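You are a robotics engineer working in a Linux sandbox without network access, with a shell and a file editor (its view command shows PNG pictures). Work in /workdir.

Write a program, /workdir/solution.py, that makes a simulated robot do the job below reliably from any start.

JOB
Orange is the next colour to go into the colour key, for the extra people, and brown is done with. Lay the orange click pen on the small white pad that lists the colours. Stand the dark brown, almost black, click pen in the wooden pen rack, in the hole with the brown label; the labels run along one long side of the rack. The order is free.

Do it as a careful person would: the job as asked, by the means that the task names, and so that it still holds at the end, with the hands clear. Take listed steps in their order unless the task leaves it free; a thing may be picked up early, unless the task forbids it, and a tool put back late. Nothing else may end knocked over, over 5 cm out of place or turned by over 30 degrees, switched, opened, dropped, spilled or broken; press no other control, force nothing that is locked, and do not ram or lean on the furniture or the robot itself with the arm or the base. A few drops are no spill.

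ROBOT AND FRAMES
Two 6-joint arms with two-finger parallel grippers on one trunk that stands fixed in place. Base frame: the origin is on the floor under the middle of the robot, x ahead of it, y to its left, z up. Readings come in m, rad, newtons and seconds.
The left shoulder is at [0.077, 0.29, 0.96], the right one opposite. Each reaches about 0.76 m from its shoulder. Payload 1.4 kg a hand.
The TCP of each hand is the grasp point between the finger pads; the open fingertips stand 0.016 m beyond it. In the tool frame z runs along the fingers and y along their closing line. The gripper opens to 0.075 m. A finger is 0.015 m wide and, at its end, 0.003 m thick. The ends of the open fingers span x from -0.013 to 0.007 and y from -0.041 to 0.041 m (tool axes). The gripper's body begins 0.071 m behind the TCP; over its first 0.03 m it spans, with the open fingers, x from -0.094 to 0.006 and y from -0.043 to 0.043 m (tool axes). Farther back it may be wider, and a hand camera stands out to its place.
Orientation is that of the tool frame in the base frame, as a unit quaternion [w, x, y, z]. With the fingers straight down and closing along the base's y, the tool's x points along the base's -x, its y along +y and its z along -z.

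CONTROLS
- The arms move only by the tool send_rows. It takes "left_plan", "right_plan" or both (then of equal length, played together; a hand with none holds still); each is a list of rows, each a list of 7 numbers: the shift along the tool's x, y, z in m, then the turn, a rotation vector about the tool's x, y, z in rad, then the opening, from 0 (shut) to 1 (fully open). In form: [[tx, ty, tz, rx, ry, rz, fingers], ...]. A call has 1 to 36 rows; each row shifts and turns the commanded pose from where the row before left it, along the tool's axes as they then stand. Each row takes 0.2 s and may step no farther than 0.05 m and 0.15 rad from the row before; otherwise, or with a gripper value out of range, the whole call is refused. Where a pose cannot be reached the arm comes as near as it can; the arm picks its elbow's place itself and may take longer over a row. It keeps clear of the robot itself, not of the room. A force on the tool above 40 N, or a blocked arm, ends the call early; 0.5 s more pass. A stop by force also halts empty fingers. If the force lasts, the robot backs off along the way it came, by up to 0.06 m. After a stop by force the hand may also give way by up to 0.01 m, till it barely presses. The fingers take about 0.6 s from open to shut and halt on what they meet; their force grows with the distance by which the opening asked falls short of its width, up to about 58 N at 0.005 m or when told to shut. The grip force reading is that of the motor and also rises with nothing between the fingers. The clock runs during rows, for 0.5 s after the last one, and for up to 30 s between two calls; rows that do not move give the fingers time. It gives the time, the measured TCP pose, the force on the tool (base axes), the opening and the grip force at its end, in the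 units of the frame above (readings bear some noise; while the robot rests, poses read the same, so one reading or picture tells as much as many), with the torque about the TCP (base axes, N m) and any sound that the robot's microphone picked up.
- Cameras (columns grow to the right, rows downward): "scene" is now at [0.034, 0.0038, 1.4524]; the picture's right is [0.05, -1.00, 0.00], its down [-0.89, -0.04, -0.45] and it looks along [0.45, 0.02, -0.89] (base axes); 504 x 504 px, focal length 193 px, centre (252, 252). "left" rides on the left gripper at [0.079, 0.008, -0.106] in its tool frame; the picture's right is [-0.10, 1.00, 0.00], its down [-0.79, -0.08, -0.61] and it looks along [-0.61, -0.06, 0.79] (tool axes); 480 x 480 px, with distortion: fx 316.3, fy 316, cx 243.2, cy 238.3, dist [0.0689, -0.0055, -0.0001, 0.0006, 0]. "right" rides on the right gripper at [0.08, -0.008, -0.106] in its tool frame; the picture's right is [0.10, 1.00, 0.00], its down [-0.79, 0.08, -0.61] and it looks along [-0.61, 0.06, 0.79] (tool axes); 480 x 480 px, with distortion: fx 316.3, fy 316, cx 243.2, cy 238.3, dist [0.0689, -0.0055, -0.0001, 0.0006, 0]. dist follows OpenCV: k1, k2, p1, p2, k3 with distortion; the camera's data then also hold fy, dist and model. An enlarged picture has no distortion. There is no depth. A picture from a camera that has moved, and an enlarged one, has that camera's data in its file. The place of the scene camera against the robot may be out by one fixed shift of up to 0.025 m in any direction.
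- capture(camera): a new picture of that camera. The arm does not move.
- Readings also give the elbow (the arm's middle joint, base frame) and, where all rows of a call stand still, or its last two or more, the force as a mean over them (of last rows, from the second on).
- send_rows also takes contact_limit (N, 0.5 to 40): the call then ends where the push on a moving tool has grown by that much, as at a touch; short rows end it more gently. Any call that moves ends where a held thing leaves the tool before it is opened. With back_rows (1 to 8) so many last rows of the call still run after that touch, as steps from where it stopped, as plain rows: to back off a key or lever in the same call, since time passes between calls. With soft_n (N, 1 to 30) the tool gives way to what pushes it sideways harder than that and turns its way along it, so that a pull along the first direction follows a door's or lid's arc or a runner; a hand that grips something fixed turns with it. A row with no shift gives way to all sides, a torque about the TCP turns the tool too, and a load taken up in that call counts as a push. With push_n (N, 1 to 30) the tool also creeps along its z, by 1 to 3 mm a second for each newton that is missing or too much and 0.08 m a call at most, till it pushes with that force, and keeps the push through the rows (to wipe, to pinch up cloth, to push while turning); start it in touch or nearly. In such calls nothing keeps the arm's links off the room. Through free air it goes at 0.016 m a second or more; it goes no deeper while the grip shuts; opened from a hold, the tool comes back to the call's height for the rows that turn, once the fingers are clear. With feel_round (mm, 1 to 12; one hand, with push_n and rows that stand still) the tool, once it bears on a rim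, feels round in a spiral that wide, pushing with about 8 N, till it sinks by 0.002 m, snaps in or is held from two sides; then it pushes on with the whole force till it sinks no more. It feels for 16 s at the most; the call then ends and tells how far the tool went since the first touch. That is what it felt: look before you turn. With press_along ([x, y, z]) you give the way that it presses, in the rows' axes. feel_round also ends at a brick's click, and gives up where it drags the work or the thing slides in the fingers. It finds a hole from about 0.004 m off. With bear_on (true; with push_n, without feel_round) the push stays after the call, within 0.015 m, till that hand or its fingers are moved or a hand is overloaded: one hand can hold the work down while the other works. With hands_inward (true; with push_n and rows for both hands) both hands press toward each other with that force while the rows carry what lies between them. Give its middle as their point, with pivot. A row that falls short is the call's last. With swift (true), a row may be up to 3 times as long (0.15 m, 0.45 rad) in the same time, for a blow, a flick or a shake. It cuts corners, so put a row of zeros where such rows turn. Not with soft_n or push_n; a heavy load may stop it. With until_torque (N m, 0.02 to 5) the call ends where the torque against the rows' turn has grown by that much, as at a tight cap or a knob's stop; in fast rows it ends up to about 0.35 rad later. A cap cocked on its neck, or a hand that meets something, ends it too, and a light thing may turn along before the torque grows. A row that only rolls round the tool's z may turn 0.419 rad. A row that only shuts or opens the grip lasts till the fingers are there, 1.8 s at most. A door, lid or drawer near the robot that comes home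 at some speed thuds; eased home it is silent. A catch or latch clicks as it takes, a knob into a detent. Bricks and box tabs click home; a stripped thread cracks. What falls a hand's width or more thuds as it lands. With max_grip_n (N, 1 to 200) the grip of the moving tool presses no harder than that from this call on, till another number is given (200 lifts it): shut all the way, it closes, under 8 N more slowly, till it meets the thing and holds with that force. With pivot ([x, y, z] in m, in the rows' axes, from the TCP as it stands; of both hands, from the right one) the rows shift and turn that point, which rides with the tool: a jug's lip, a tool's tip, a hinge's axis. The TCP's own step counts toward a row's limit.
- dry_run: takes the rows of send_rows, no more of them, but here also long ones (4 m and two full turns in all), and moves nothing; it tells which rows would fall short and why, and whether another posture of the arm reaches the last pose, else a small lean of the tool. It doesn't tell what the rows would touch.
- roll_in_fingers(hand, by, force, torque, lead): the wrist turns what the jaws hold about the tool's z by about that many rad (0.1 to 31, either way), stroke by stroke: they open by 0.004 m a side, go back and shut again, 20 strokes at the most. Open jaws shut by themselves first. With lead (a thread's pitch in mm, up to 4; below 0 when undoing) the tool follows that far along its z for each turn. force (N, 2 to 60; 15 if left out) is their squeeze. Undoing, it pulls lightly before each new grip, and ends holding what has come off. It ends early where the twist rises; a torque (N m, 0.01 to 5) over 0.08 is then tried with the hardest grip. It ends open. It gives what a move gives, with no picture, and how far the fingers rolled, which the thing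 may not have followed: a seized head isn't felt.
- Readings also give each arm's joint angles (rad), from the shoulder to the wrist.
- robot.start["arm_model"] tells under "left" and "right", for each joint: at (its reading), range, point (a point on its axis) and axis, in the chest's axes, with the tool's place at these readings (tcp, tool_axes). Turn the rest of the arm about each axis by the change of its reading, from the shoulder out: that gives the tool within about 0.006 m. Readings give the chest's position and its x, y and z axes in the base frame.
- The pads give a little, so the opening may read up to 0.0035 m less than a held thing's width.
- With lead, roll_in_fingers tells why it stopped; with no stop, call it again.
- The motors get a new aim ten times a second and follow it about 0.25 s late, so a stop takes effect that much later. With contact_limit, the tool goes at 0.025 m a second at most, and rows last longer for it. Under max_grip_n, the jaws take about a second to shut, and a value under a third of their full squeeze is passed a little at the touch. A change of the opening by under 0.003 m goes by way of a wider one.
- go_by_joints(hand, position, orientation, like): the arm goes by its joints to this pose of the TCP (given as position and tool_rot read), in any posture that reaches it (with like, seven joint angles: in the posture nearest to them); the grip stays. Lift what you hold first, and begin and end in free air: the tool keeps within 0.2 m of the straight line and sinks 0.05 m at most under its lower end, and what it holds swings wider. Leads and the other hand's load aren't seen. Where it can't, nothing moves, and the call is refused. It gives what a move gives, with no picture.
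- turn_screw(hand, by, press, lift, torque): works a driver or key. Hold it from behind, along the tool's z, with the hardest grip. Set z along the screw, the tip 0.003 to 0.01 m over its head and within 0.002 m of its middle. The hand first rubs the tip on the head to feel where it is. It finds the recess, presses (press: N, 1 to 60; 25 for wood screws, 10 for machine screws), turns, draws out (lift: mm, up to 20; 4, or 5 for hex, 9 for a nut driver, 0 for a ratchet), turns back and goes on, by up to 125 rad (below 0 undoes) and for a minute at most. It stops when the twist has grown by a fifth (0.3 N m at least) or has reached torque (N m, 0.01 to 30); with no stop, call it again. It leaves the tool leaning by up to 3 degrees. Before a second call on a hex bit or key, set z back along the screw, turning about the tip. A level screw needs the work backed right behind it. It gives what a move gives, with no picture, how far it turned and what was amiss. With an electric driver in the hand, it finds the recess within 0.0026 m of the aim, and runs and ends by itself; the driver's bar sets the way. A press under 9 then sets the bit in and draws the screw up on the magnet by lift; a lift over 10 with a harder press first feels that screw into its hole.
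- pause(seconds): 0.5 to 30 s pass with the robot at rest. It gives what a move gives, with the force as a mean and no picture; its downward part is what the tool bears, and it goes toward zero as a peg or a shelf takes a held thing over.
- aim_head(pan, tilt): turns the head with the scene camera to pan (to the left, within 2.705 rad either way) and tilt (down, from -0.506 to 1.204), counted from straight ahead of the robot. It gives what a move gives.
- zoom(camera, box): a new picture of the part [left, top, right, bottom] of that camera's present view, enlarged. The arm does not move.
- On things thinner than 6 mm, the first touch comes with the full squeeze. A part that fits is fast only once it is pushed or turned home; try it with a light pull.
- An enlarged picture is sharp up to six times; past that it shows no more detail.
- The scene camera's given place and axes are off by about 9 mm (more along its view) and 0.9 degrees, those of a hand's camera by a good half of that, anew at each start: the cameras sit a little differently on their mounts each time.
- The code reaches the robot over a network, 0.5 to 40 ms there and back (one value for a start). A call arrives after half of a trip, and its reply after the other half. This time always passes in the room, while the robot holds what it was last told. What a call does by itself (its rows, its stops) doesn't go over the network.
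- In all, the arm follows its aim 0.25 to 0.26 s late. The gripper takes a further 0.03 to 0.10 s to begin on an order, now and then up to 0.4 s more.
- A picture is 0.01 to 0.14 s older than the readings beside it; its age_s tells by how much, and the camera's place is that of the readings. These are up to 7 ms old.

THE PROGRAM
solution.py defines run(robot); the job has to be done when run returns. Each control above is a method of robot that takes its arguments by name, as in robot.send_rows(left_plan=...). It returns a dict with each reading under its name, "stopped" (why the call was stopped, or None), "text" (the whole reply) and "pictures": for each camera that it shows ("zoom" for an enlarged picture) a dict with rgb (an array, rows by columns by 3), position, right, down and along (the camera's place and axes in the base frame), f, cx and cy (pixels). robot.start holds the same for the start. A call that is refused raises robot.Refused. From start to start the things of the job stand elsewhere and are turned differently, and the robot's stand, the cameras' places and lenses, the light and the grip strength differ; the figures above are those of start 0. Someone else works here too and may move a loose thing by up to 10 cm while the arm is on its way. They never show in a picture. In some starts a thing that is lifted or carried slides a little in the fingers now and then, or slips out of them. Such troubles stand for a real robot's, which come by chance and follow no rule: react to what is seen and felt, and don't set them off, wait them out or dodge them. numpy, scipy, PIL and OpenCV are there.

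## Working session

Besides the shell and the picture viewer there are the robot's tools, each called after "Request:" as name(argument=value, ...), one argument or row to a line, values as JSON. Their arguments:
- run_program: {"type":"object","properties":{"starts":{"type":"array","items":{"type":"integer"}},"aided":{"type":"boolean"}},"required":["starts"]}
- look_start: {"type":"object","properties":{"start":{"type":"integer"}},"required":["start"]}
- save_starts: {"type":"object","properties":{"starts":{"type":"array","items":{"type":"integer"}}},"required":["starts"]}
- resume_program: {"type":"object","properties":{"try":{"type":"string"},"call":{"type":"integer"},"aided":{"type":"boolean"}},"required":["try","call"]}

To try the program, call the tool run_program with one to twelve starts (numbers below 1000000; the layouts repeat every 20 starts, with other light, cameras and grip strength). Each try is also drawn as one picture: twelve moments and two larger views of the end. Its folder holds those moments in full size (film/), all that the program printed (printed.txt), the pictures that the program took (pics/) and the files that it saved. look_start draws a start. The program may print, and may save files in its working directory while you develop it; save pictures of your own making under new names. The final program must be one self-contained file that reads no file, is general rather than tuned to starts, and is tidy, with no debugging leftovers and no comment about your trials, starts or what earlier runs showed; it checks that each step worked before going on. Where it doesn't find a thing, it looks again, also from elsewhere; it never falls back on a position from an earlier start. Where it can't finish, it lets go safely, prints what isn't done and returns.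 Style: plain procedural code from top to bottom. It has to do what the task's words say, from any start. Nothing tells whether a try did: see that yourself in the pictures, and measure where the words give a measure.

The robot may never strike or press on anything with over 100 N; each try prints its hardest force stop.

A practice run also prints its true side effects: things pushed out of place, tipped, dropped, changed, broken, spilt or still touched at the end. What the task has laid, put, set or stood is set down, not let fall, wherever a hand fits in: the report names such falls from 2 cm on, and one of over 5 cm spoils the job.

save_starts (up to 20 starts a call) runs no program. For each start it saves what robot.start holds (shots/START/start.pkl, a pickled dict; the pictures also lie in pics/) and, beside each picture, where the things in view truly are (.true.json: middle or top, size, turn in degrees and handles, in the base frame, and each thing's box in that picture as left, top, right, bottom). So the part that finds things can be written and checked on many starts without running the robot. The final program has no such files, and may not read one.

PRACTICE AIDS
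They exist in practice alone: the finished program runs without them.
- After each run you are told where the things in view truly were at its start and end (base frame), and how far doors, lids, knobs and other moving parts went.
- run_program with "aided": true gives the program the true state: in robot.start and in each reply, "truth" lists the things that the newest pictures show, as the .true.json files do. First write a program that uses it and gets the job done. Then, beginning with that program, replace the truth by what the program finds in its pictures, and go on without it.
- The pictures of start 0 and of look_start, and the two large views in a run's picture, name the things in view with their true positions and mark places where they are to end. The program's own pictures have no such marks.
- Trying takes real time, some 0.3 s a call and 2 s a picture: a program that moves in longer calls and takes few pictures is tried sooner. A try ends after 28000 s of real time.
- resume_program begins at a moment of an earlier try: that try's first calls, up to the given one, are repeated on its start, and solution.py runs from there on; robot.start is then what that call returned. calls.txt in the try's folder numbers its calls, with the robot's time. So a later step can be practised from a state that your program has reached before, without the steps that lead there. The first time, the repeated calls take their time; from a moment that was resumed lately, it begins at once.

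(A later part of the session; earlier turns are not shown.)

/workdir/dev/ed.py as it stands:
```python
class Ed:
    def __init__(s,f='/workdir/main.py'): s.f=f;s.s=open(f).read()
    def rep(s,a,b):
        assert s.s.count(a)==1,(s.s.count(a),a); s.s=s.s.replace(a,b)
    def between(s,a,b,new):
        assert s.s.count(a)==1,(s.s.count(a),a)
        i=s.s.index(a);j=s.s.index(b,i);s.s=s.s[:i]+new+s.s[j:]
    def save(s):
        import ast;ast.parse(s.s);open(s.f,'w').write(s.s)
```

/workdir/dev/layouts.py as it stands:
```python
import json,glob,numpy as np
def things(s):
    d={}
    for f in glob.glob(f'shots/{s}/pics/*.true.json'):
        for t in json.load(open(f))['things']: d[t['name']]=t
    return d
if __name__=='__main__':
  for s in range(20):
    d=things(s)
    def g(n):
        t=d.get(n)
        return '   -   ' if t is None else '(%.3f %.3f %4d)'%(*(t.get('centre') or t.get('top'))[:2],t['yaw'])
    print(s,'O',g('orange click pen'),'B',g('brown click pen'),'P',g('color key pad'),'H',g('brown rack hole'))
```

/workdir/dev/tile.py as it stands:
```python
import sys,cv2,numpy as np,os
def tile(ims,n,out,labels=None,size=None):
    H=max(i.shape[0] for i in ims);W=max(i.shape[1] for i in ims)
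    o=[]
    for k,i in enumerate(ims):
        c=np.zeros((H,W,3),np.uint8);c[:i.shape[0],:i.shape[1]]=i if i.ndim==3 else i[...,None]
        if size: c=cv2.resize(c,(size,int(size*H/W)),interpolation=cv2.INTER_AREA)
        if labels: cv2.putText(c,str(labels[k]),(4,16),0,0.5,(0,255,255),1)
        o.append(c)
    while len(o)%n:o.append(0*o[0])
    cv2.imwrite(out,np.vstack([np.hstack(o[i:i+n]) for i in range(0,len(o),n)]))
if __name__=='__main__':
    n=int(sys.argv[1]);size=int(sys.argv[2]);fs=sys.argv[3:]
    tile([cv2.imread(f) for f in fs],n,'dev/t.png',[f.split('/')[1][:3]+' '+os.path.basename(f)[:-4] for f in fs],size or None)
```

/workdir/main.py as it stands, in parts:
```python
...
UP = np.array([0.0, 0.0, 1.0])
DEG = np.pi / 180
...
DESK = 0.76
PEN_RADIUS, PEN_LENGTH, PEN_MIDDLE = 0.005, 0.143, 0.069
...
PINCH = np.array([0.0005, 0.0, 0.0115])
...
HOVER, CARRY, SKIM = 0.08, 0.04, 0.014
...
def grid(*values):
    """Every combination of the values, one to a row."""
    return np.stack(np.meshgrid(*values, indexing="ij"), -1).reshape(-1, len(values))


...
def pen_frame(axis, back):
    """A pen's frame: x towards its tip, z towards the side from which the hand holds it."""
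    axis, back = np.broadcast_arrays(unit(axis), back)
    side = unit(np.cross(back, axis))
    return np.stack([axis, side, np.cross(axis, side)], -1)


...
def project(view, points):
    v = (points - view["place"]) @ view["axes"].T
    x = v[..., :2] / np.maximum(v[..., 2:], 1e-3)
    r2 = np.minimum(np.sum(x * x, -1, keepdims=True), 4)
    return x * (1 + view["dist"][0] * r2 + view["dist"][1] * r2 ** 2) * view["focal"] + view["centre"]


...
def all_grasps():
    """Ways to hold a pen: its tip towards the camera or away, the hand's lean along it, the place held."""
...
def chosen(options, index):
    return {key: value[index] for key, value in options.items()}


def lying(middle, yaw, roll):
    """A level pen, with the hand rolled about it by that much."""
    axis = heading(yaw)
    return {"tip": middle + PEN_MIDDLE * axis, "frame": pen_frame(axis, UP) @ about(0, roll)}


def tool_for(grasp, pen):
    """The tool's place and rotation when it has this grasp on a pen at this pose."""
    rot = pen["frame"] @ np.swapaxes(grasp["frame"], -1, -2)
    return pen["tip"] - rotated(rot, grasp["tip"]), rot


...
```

View /workdir/dev/t.png

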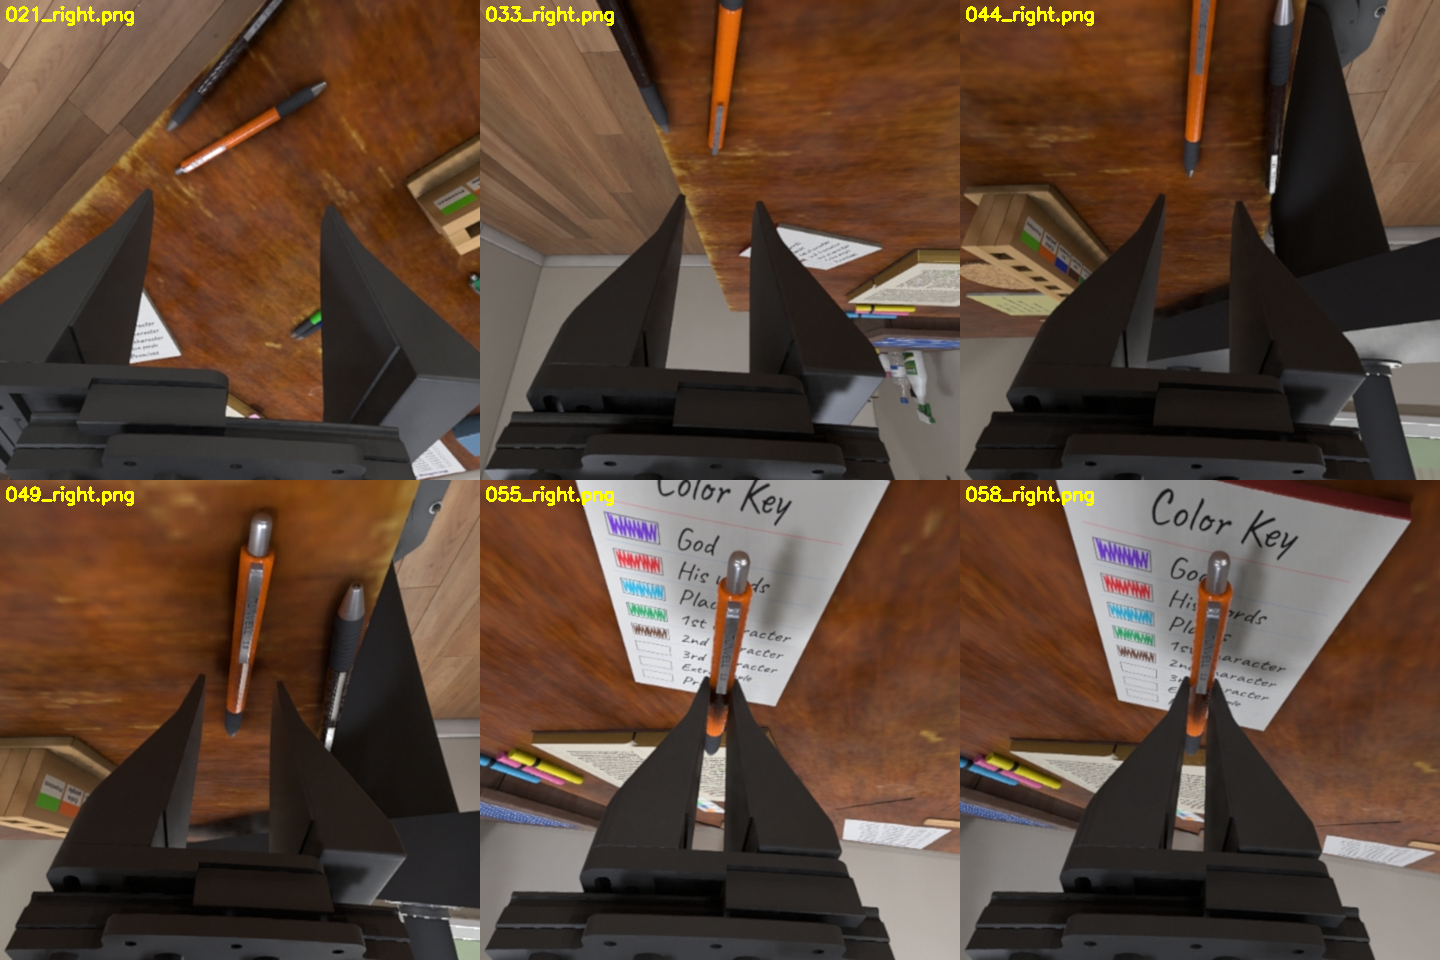

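View /workdir/dev/t2.png

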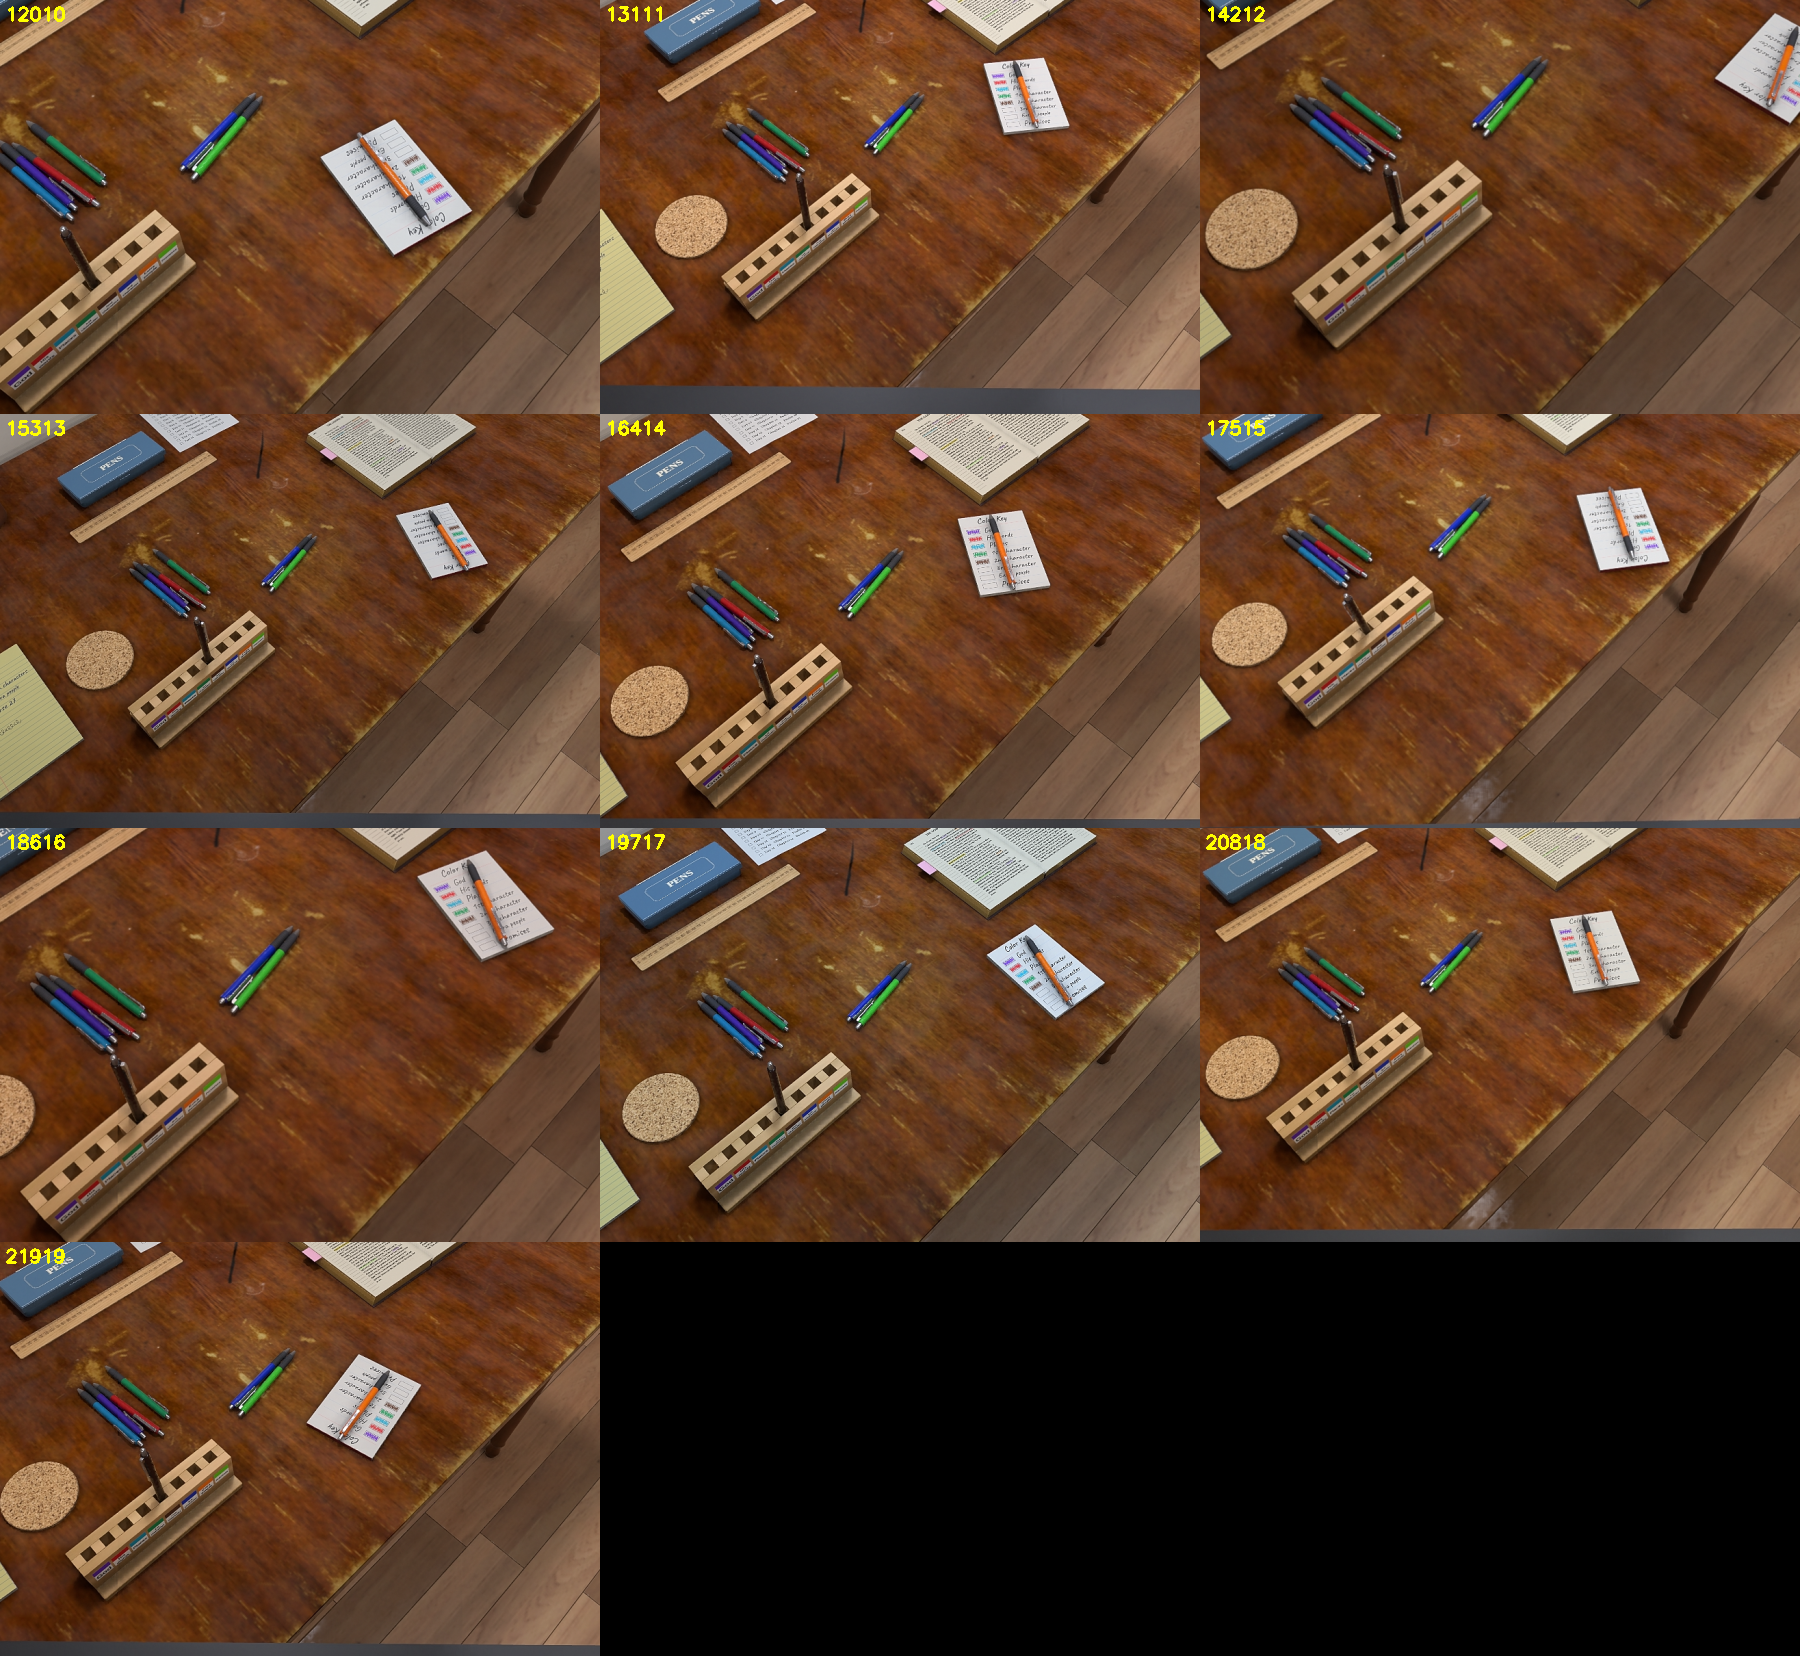

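```bash
cd /workdir; cat > dev/t_hover.py <<'E'
from off import *
g=all_grasps()
eye_rot=np.array([[0.10,1.00,0.00],[-0.79,0.08,-0.61],[-0.61,0.06,0.79]]);u,_,v=np.linalg.svd(eye_rot);eye_rot=u@v
cam=np.array([0.08,-0.008,-0.106])
pen=lying(np.array([0.4,0,DESK+PEN_RADIUS]),np.array(0.),np.array(0.))
F=grid([1, -1], np.arange(-35, 26, 5), [0.025, 0.04, 0.055, 0.07, 0.08, 0.105])
for h in(HOVER,SKIM):
  print('height',h)
  rows=[]
  for i in range(len(F)):
    place,rot=tool_for(chosen(g,i),pen);place=place+h*UP
    view=dict(axes=eye_rot@rot.T,place=place+rot@cam,focal=np.array([316.,316]),centre=np.array([243,238.]),dist=[0.0689,-0.0055])
    p=project(view,pen['tip']-np.array([0.0115,0.0415,0.091,0.143])[:,None]*pen['frame'][:,0])[:,1]
    rows.append(p)
  rows=np.array(rows).reshape(2,13,6,4)
  for f in(0,1):
    print('flip',[1,-1][f],'(grip ends / barrel end rows)')
    for l in range(0,13,1): print(' lean',F[l*6,1],'  '.join('%4.0f %4.0f %4.0f|'%tuple(r[:3]) for r in rows[f,l]))
E
dev/py dev/t_hover.py | head -32
cat > dev/t_hover2.py <<'E'
import glob,re
for f in sorted(glob.glob('runs/01[6-9]*/trace.txt')+glob.glob('runs/02*/trace.txt')):
    L=open(f).read().split('\n')
    for i,l in enumerate(L):
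        if ' plan_move' in l:
            s=[]
            for m in L[i+1:i+14]:
                if 'find_pen' in m: s.append(m.split()[-1] if 'None' not in m else 'None')
                if 'set_grip' in m or 'TROUBLE' in m: break
            print(f[5:-10],' '.join(l.split()[2:7]),s)
E
python3 dev/t_hover2.py | awk '{k=$2" "$4" "$5" "$6; gsub(/[^0-9.None]/,"",$7); a[k]=a[k]" "$7} END{for(k in a)print k":"a[k]}' | sort | cut -c1-260
```

```text
height 0.08
flip 1 (grip ends / barrel end rows)
 lean -35.0   51   97  147|    19   76  134|   -20   51  120|   -71   19  103|  -114   -6   90|  -281  -92   50|
 lean -30.0   62  108  160|    31   87  146|    -7   62  131|   -55   31  114|   -95    7  101|  -241  -74   61|
 lean -25.0   73  119  172|    43   98  158|     7   73  143|   -39   43  125|   -75   20  112|  -204  -56   72|
 lean -20.0   84  130  184|    55  109  170|    20   84  154|   -22   55  136|   -56   32  123|  -169  -38   83|
 lean -15.0   95  141  196|    67  119  181|    34   95  165|    -6   67  147|   -37   45  133|  -137  -21   94|
 lean -10.0  106  152  208|    79  130  193|    47  106  176|    10   79  157|   -19   58  144|  -108   -4  105|
 lean -5.0  117  162  219|    90  141  204|    60  117  187|    25   90  168|    -1   71  155|   -81   12  116|
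 lean 0.0  128  173  231|   102  151  215|    73  128  197|    40  102  179|    16   83  165|   -55   28  127|
 lean 5.0  139  183  243|   113  162  226|    86  139  208|    55  113  189|    33   95  175|   -32   44  138|
 lean 10.0  149  193  254|   125  172  237|    98  149  219|    69  125  199|    48  107  186|   -10   59  148|
 lean 15.0  160  203  266|   136  182  248|   110  160  229|    83  136  209|    64  119  196|    11   74  159|
 lean 20.0  170  213  277|   147  192  259|   122  170  240|    97  147  220|    79  131  206|    30   88  169|
 lean 25.0  181  224  289|   158  202  270|   134  181  250|   110  158  230|    93  142  216|    48  101  180|
flip -1 (grip ends / barrel end rows)
 lean -35.0   93   45 -103|   112   71  -44|   127   93    1|   141  112   36|   149  122   55|   167  145   94|
 lean -30.0  104   56  -84|   123   82  -29|   139  104   13|   153  123   47|   162  134   66|   180  158  105|
 lean -25.0  115   67  -65|   134   93  -15|   151  115   26|   165  134   59|   174  145   77|   193  170  116|
 lean -20.0  126   78  -47|   145  104    0|   162  126   38|   177  145   70|   186  157   88|   206  182  127|
 lean -15.0  137   90  -29|   156  115   15|   173  137   51|   189  156   81|   198  168   99|   219  194  137|
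 lean -10.0  147  101  -11|   167  126   29|   184  147   63|   200  167   93|   210  179  110|   232  205  148|
 lean -5.0  158  112    6|   178  136   43|   195  158   76|   212  178  104|   222  190  121|   245  217  159|
 lean 0.0  168  123   22|   188  147   57|   206  168   88|   223  188  115|   234  200  132|   258  228  169|
 lean 5.0  179  134   38|   199  157   71|   217  179  100|   234  199  126|   245  211  143|   270  240  179|
 lean 10.0  189  144   54|   209  168   84|   228  189  112|   246  209  137|   257  222  153|   283  251  190|
 lean 15.0  199  155   69|   219  178   97|   239  199  123|   257  219  148|   269  232  164|   297  263  200|
 lean 20.0  209  166   83|   230  188  110|   249  209  135|   268  230  159|   281  243  174|   310  274  210|
 lean 25.0  219  176   97|   240  198  122|   260  219  146|   280  240  169|   292  253  184|   324  286  220|
height 0.014
flip 1 (grip ends / barrel end rows)
 lean -35.0  176  205  234|   157  192  227|   132  176  218|    99  157  208|    70  141  200|   -50   86  176|
brown f+1 lean-10 s70: 0.78
brown f+1 lean-5 s70: 0.83 0.78 0.76 0.73
brown f+1 lean0 s70: 0.74 0.74 0.72
brown f+1 lean0 s80: 0.78
brown f+1 lean15 s80: 0.77
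brown f+1 lean20 s80: 0.74 0.55 0.76 0.81 0.71 0.67 0.69 0.69 0.68 0.68 0.68 0.71 0.72 0.77 0.62 0.7 0.75 0.81 0.73 0.8 0.71 0.69 0.77 0.73 0.71 0.72 0.72 0.75 0.72 0.71 0.73 0.69 0.73 0.75 0.68 0.71 0.76 0.67 0.68 0.72 0.82 0.71
brown f-1 lean-10 s105: 0.69
brown f-1 lean-10 s80: 0.76 0.8
brown f-1 lean-15 s70: 0.73
brown f-1 lean-15 s80: 0.77 0.73
brown f-1 lean-5 s70: 0.76
brown f-1 lean0 s70: 0.74 0.79 0.78 0.79 0.78 0.7 0.8
orange f+1 lean-20 s40: 0.87 0.86
orange f+1 lean-20 s70: 0.73
orange f+1 lean-25 s55: 0.79 0.81
orange f+1 lean-35 s25: 0.76
orange f+1 lean-35 s40: 0.81
orange f+1 lean-5 s70: 0.78
orange f+1 lean0 s70: 0.75
orange f+1 lean20 s105: 0.79 0.8
orange f-1 lean-10 s70: 0.7 0.68
orange f-1 lean-15 s70: 0.67
orange f-1 lean-20 s70: 0.69 0.71 0.75 0.71
orange f-1 lean-20 s80: 0.69 0.76 0.71 0.7
orange f-1 lean-25 s80: 0.7 0.68 0.71 0.8
orange f-1 lean-30 s70: 0.77 0.66 0.77 0.74
orange f-1 lean-30 s80: 0.64 0.65 0.66 0.73 0.72
orange f-1 lean-35 s105: 0.69
orange f-1 lean0 s70: 0.84
```

```bash
cd /workdir; cp main.py dev/main_025.py; cat > dev/e_blind.py <<'E'
from ed import Ed
e=Ed()
e.rep('''    """Ways to hold a pen: its tip towards the camera or away, the hand's lean along it, the place held."""
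''','''    """Ways to hold a pen: its tip towards the camera or away, the hand's lean along it, the place held.

    The best is upright and in the middle, with the pen's grey grip in the camera's view on the way down.
    """
''')
e.rep('''    return {"frame": pen_frame(axis, back), "tip": PINCH + hold[:, None] * axis,
            "cost": 0.5 * (lean / (25 * DEG)) ** 2 + 0.7 * ((hold - PEN_MIDDLE) / 0.04) ** 2,
''','''    out_of_view = (flip > 0) & (hold > 0.092 + 0.065 * lean)
    return {"frame": pen_frame(axis, back), "tip": PINCH + hold[:, None] * axis,
            "cost": 0.5 * (lean / (25 * DEG)) ** 2 + 0.7 * ((hold - PEN_MIDDLE) / 0.04) ** 2 + 3 * out_of_view,
''')
e.save()
E
dev/py dev/e_blind.py; cat dev/t_plan.py
```

```text
import sys,pickle,time;sys.path[:0]=['.','dev']
from main import *
import main
from layouts import things
np.set_printoptions(precision=3,suppress=True,linewidth=200)
def fake(s):
    d=things(s);st=pickle.load(open(f'shots/{s}/start.pkl','rb'))
    job={'arms':{h:read_arm(st,h) for h in('right','left')},'standing':None,'detours':{'orange':0,'brown':0}}
    job['hole']=np.r_[d['brown rack hole']['top'][:2],RACK_TOP];job['rack']=np.r_[job['hole'][:2]-0.013*heading(np.array(-45*DEG))[:2],-45*DEG]
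    p=d['color key pad'];job['pad']=np.r_[p['centre'][:2],(p['yaw']+90)*DEG]
    job['pens']={}
    for c in('orange','brown'):
        t=d[c+' click pen'];a=heading(np.array(t['yaw']*DEG));job['pens'][c]={'tip':np.array(t['centre'])+0.067*a,'axis':a}
    cells=spots(DESK,CELL);bare=(cells[...,0]+cells[...,1]>job['hole'][:2].sum()-0.30)&(rack_gap(job,cells)>0)&(np.abs(in_thing(job['pad'],cells))>PAD_HALF).any(-1)
    job['bare0']=bare.copy()
    for p in job['pens'].values():
        for q in pen_points(p['tip'],p['axis']): bare&=np.linalg.norm(cells-q,axis=-1)>0.01
    job['bare']=bare
    return job
for s in range(20) if __name__=='__main__' else []:
    job=fake(s);out=''
    for c in('orange','brown'):
        t=time.time()
        if c=='brown': job['bare']=job['bare0']
        try: arm,g,roll,stop=plan_move(job,c)
        except Trouble as e: out+=str(e);continue
        ax=g['frame'][:,0];f=np.sign(ax[0]);out+=f" | {c[0]} {arm['name']:5} f{f:+.0f} lean{np.degrees(np.arcsin(ax[2]*f)):4.0f} s{np.linalg.norm(g['tip']-PINCH)*1000:4.0f} roll{roll/DEG:4.0f}"
        if stop is not None: out+=f" via {(stop['tip']-PEN_MIDDLE*stop['frame'][:,0])[:2]} {yaw_of(stop['frame'][:,0])/DEG:.0f} c{stop['cost']:.1f}"
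        elif c=='orange':
            G=pad_goals(job);cost=pose_cost(job,arm,*tool_for(g,G),CARRY)+G['cost'];k=cost.argmin();fr=G['frame'][k]
            out+=f" pad c{cost[k]:.1f} turn{((yaw_of(fr[:,0])-job['pad'][2])/DEG+90)%180-90:4.0f} roll{np.degrees(np.arcsin(fr[2,1])):4.0f} off{in_thing(job['pad'],G['tip'][k]-PEN_MIDDLE*fr[:,0])*1000}"
        out+=f' {time.time()-t:.1f}s'
    print(s,out)
```

```bash
cd /workdir; sed -i "s/'standing':None,/'stands':False,'picks':[],'watches':0,/" dev/t_plan.py; mkdir -p /tmp/old; cp dev/main_025.py /tmp/old/main.py; sed "s|sys.path\[:0\]=\['.','dev'\]|sys.path[:0]=['/tmp/old','dev']|" dev/t_plan.py > dev/t_plan_old.py; (dev/py dev/t_plan_old.py | sed 's/ [0-9.]*s\b//g' > /tmp/p_old.txt) & dev/py dev/t_plan.py | sed 's/ [0-9.]*s\b//g' > /tmp/p_new.txt; wait; cat /tmp/p_new.txt | cut -c1-200; echo; diff /tmp/p_old.txt /tmp/p_new.txt | cut -c1-200
```

```text
0  | o right f+1 lean -30  55 roll   0 pad c0.9 turn  15 roll -16 off[0. 0.] | b right f+1 lean  -5  70 roll   0 via [ 0.42  -0.001] -40 c1.0
1  | o right f-1 lean -25  80 roll   0 pad c0.3 turn  15 roll   8 off[0. 0.] | b left  f+1 lean  -5  70 roll   0 via [0.37  0.005] 140 c1.3
2  | o right f+1 lean -20  55 roll   0 pad c0.3 turn -15 roll   8 off[0. 0.] | b right f+1 lean  -5  70 roll   0 via [ 0.332 -0.026] 140 c0.9
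3  | o right f-1 lean -20  70 roll   0 pad c0.0 turn  -0 roll   0 off[0. 0.] | b right f+1 lean  20  80 roll   0
4  | o right f+1 lean   0  70 roll   0 pad c0.2 turn   0 roll   8 off[-0.  0.] | b right f-1 lean   0  70 roll   0 via [ 0.32  -0.014] 140 c1.0
5  | o right f-1 lean -20  70 roll   0 pad c0.0 turn   0 roll   0 off[-0.  0.] | b left  f+1 lean   0  80 roll   0 via [0.287 0.085] 140 c0.9
6  | o right f-1 lean -30  55 roll   0 pad c0.8 turn  -0 roll  16 off[0. 0.] | b right f-1 lean -15  70 roll   0 via [ 0.474 -0.058] -40 c1.1
7  | o right f-1 lean -20  70 roll   0 pad c0.2 turn   0 roll  -8 off[0. 0.] | b left  f-1 lean   0  70 roll   0 via [0.391 0.081] -20 c1.1
8  | o right f+1 lean  20 105 roll   7 pad c0.1 turn   0 roll   0 off[0. 0.] | b right f+1 lean  20  80 roll   0
9  | o right f-1 lean -30  80 roll   0 pad c0.2 turn   0 roll   8 off[ 0. -0.] | b right f-1 lean -10  80 roll   0 via [0.375 0.011] -40 c1.0
10  | o right f+1 lean  -5  70 roll   0 pad c0.0 turn   0 roll   0 off[0. 0.] | b right f+1 lean  -5  70 roll   0 via [0.309 0.069] 140 c0.9
11  | o right f-1 lean -30  80 roll   0 pad c0.0 turn   0 roll   0 off[0. 0.] | b right f-1 lean  -5  70 roll   0 via [ 0.314 -0.014] 140 c1.0
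12  | o right f-1 lean -25  80 roll   0 pad c0.3 turn   0 roll   8 off[0. 0.] | b right f+1 lean  20  80 roll   0
13  | o right f+1 lean -25  55 roll   0 pad c0.2 turn   0 roll   8 off[0. 0.] | b right f+1 lean  20  80 roll   0
14  | o right f-1 lean -20  70 roll  -7 pad c0.0 turn   0 roll   0 off[0. 0.] | b right f-1 lean   0  70 roll   0 via [ 0.383 -0.083] -60 c1.2
15  | o right f+1 lean -15  25 roll  -7 pad c0.1 turn   0 roll   0 off[0. 0.] | b right f-1 lean   0  70 roll   0 via [ 0.425 -0.053] -40 c1.1
16  | o right f-1 lean -30  80 roll   0 pad c0.1 turn -15 roll   0 off[0. 0.] | b right f+1 lean  20  80 roll   0
17  | o right f-1 lean -20  80 roll   0 pad c0.1 turn -15 roll   0 off[0. 0.] | b right f+1 lean   0  70 roll   0 via [ 0.403 -0.101] 120 c1.1
18  | o right f-1 lean -25  80 roll   0 pad c0.0 turn   0 roll   0 off[0. 0.] | b left  f-1 lean -15  70 roll   0 via [ 0.42  -0.035] -40 c1.3
19  | o right f-1 lean  -5  80 roll   0 pad c0.0 turn   0 roll   0 off[ 0. -0.] | b right f-1 lean   5 105 roll   0 via [ 0.302 -0.015] 140 c1.2

1c1
< 0  | o right f+1 lean -35  55 roll   0 pad c0.4 turn  15 roll  -8 off[0. 0.] | b right f+1 lean  -5  70 roll   0 via [ 0.42  -0.001] -40 c1.0
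---
> 0  | o right f+1 lean -30  55 roll   0 pad c0.9 turn  15 roll -16 off[0. 0.] | b right f+1 lean  -5  70 roll   0 via [ 0.42  -0.001] -40 c1.0
3c3
< 2  | o right f+1 lean -20  70 roll   0 pad c0.4 turn -15 roll   8 off[0. 0.] | b right f+1 lean  -5  70 roll   0 via [ 0.332 -0.026] 140 c0.9
---
> 2  | o right f+1 lean -20  55 roll   0 pad c0.3 turn -15 roll   8 off[0. 0.] | b right f+1 lean  -5  70 roll   0 via [ 0.332 -0.026] 140 c0.9
```

```bash
cd /workdir; awk 'length>120' main.py; cp main.py solution.py; python3 -B -c "import solution; print('ok')"; md5sum solution.py
```

```text
ok
c3bf02b2904bdd4a343cda77aedf1b9a  solution.py
```

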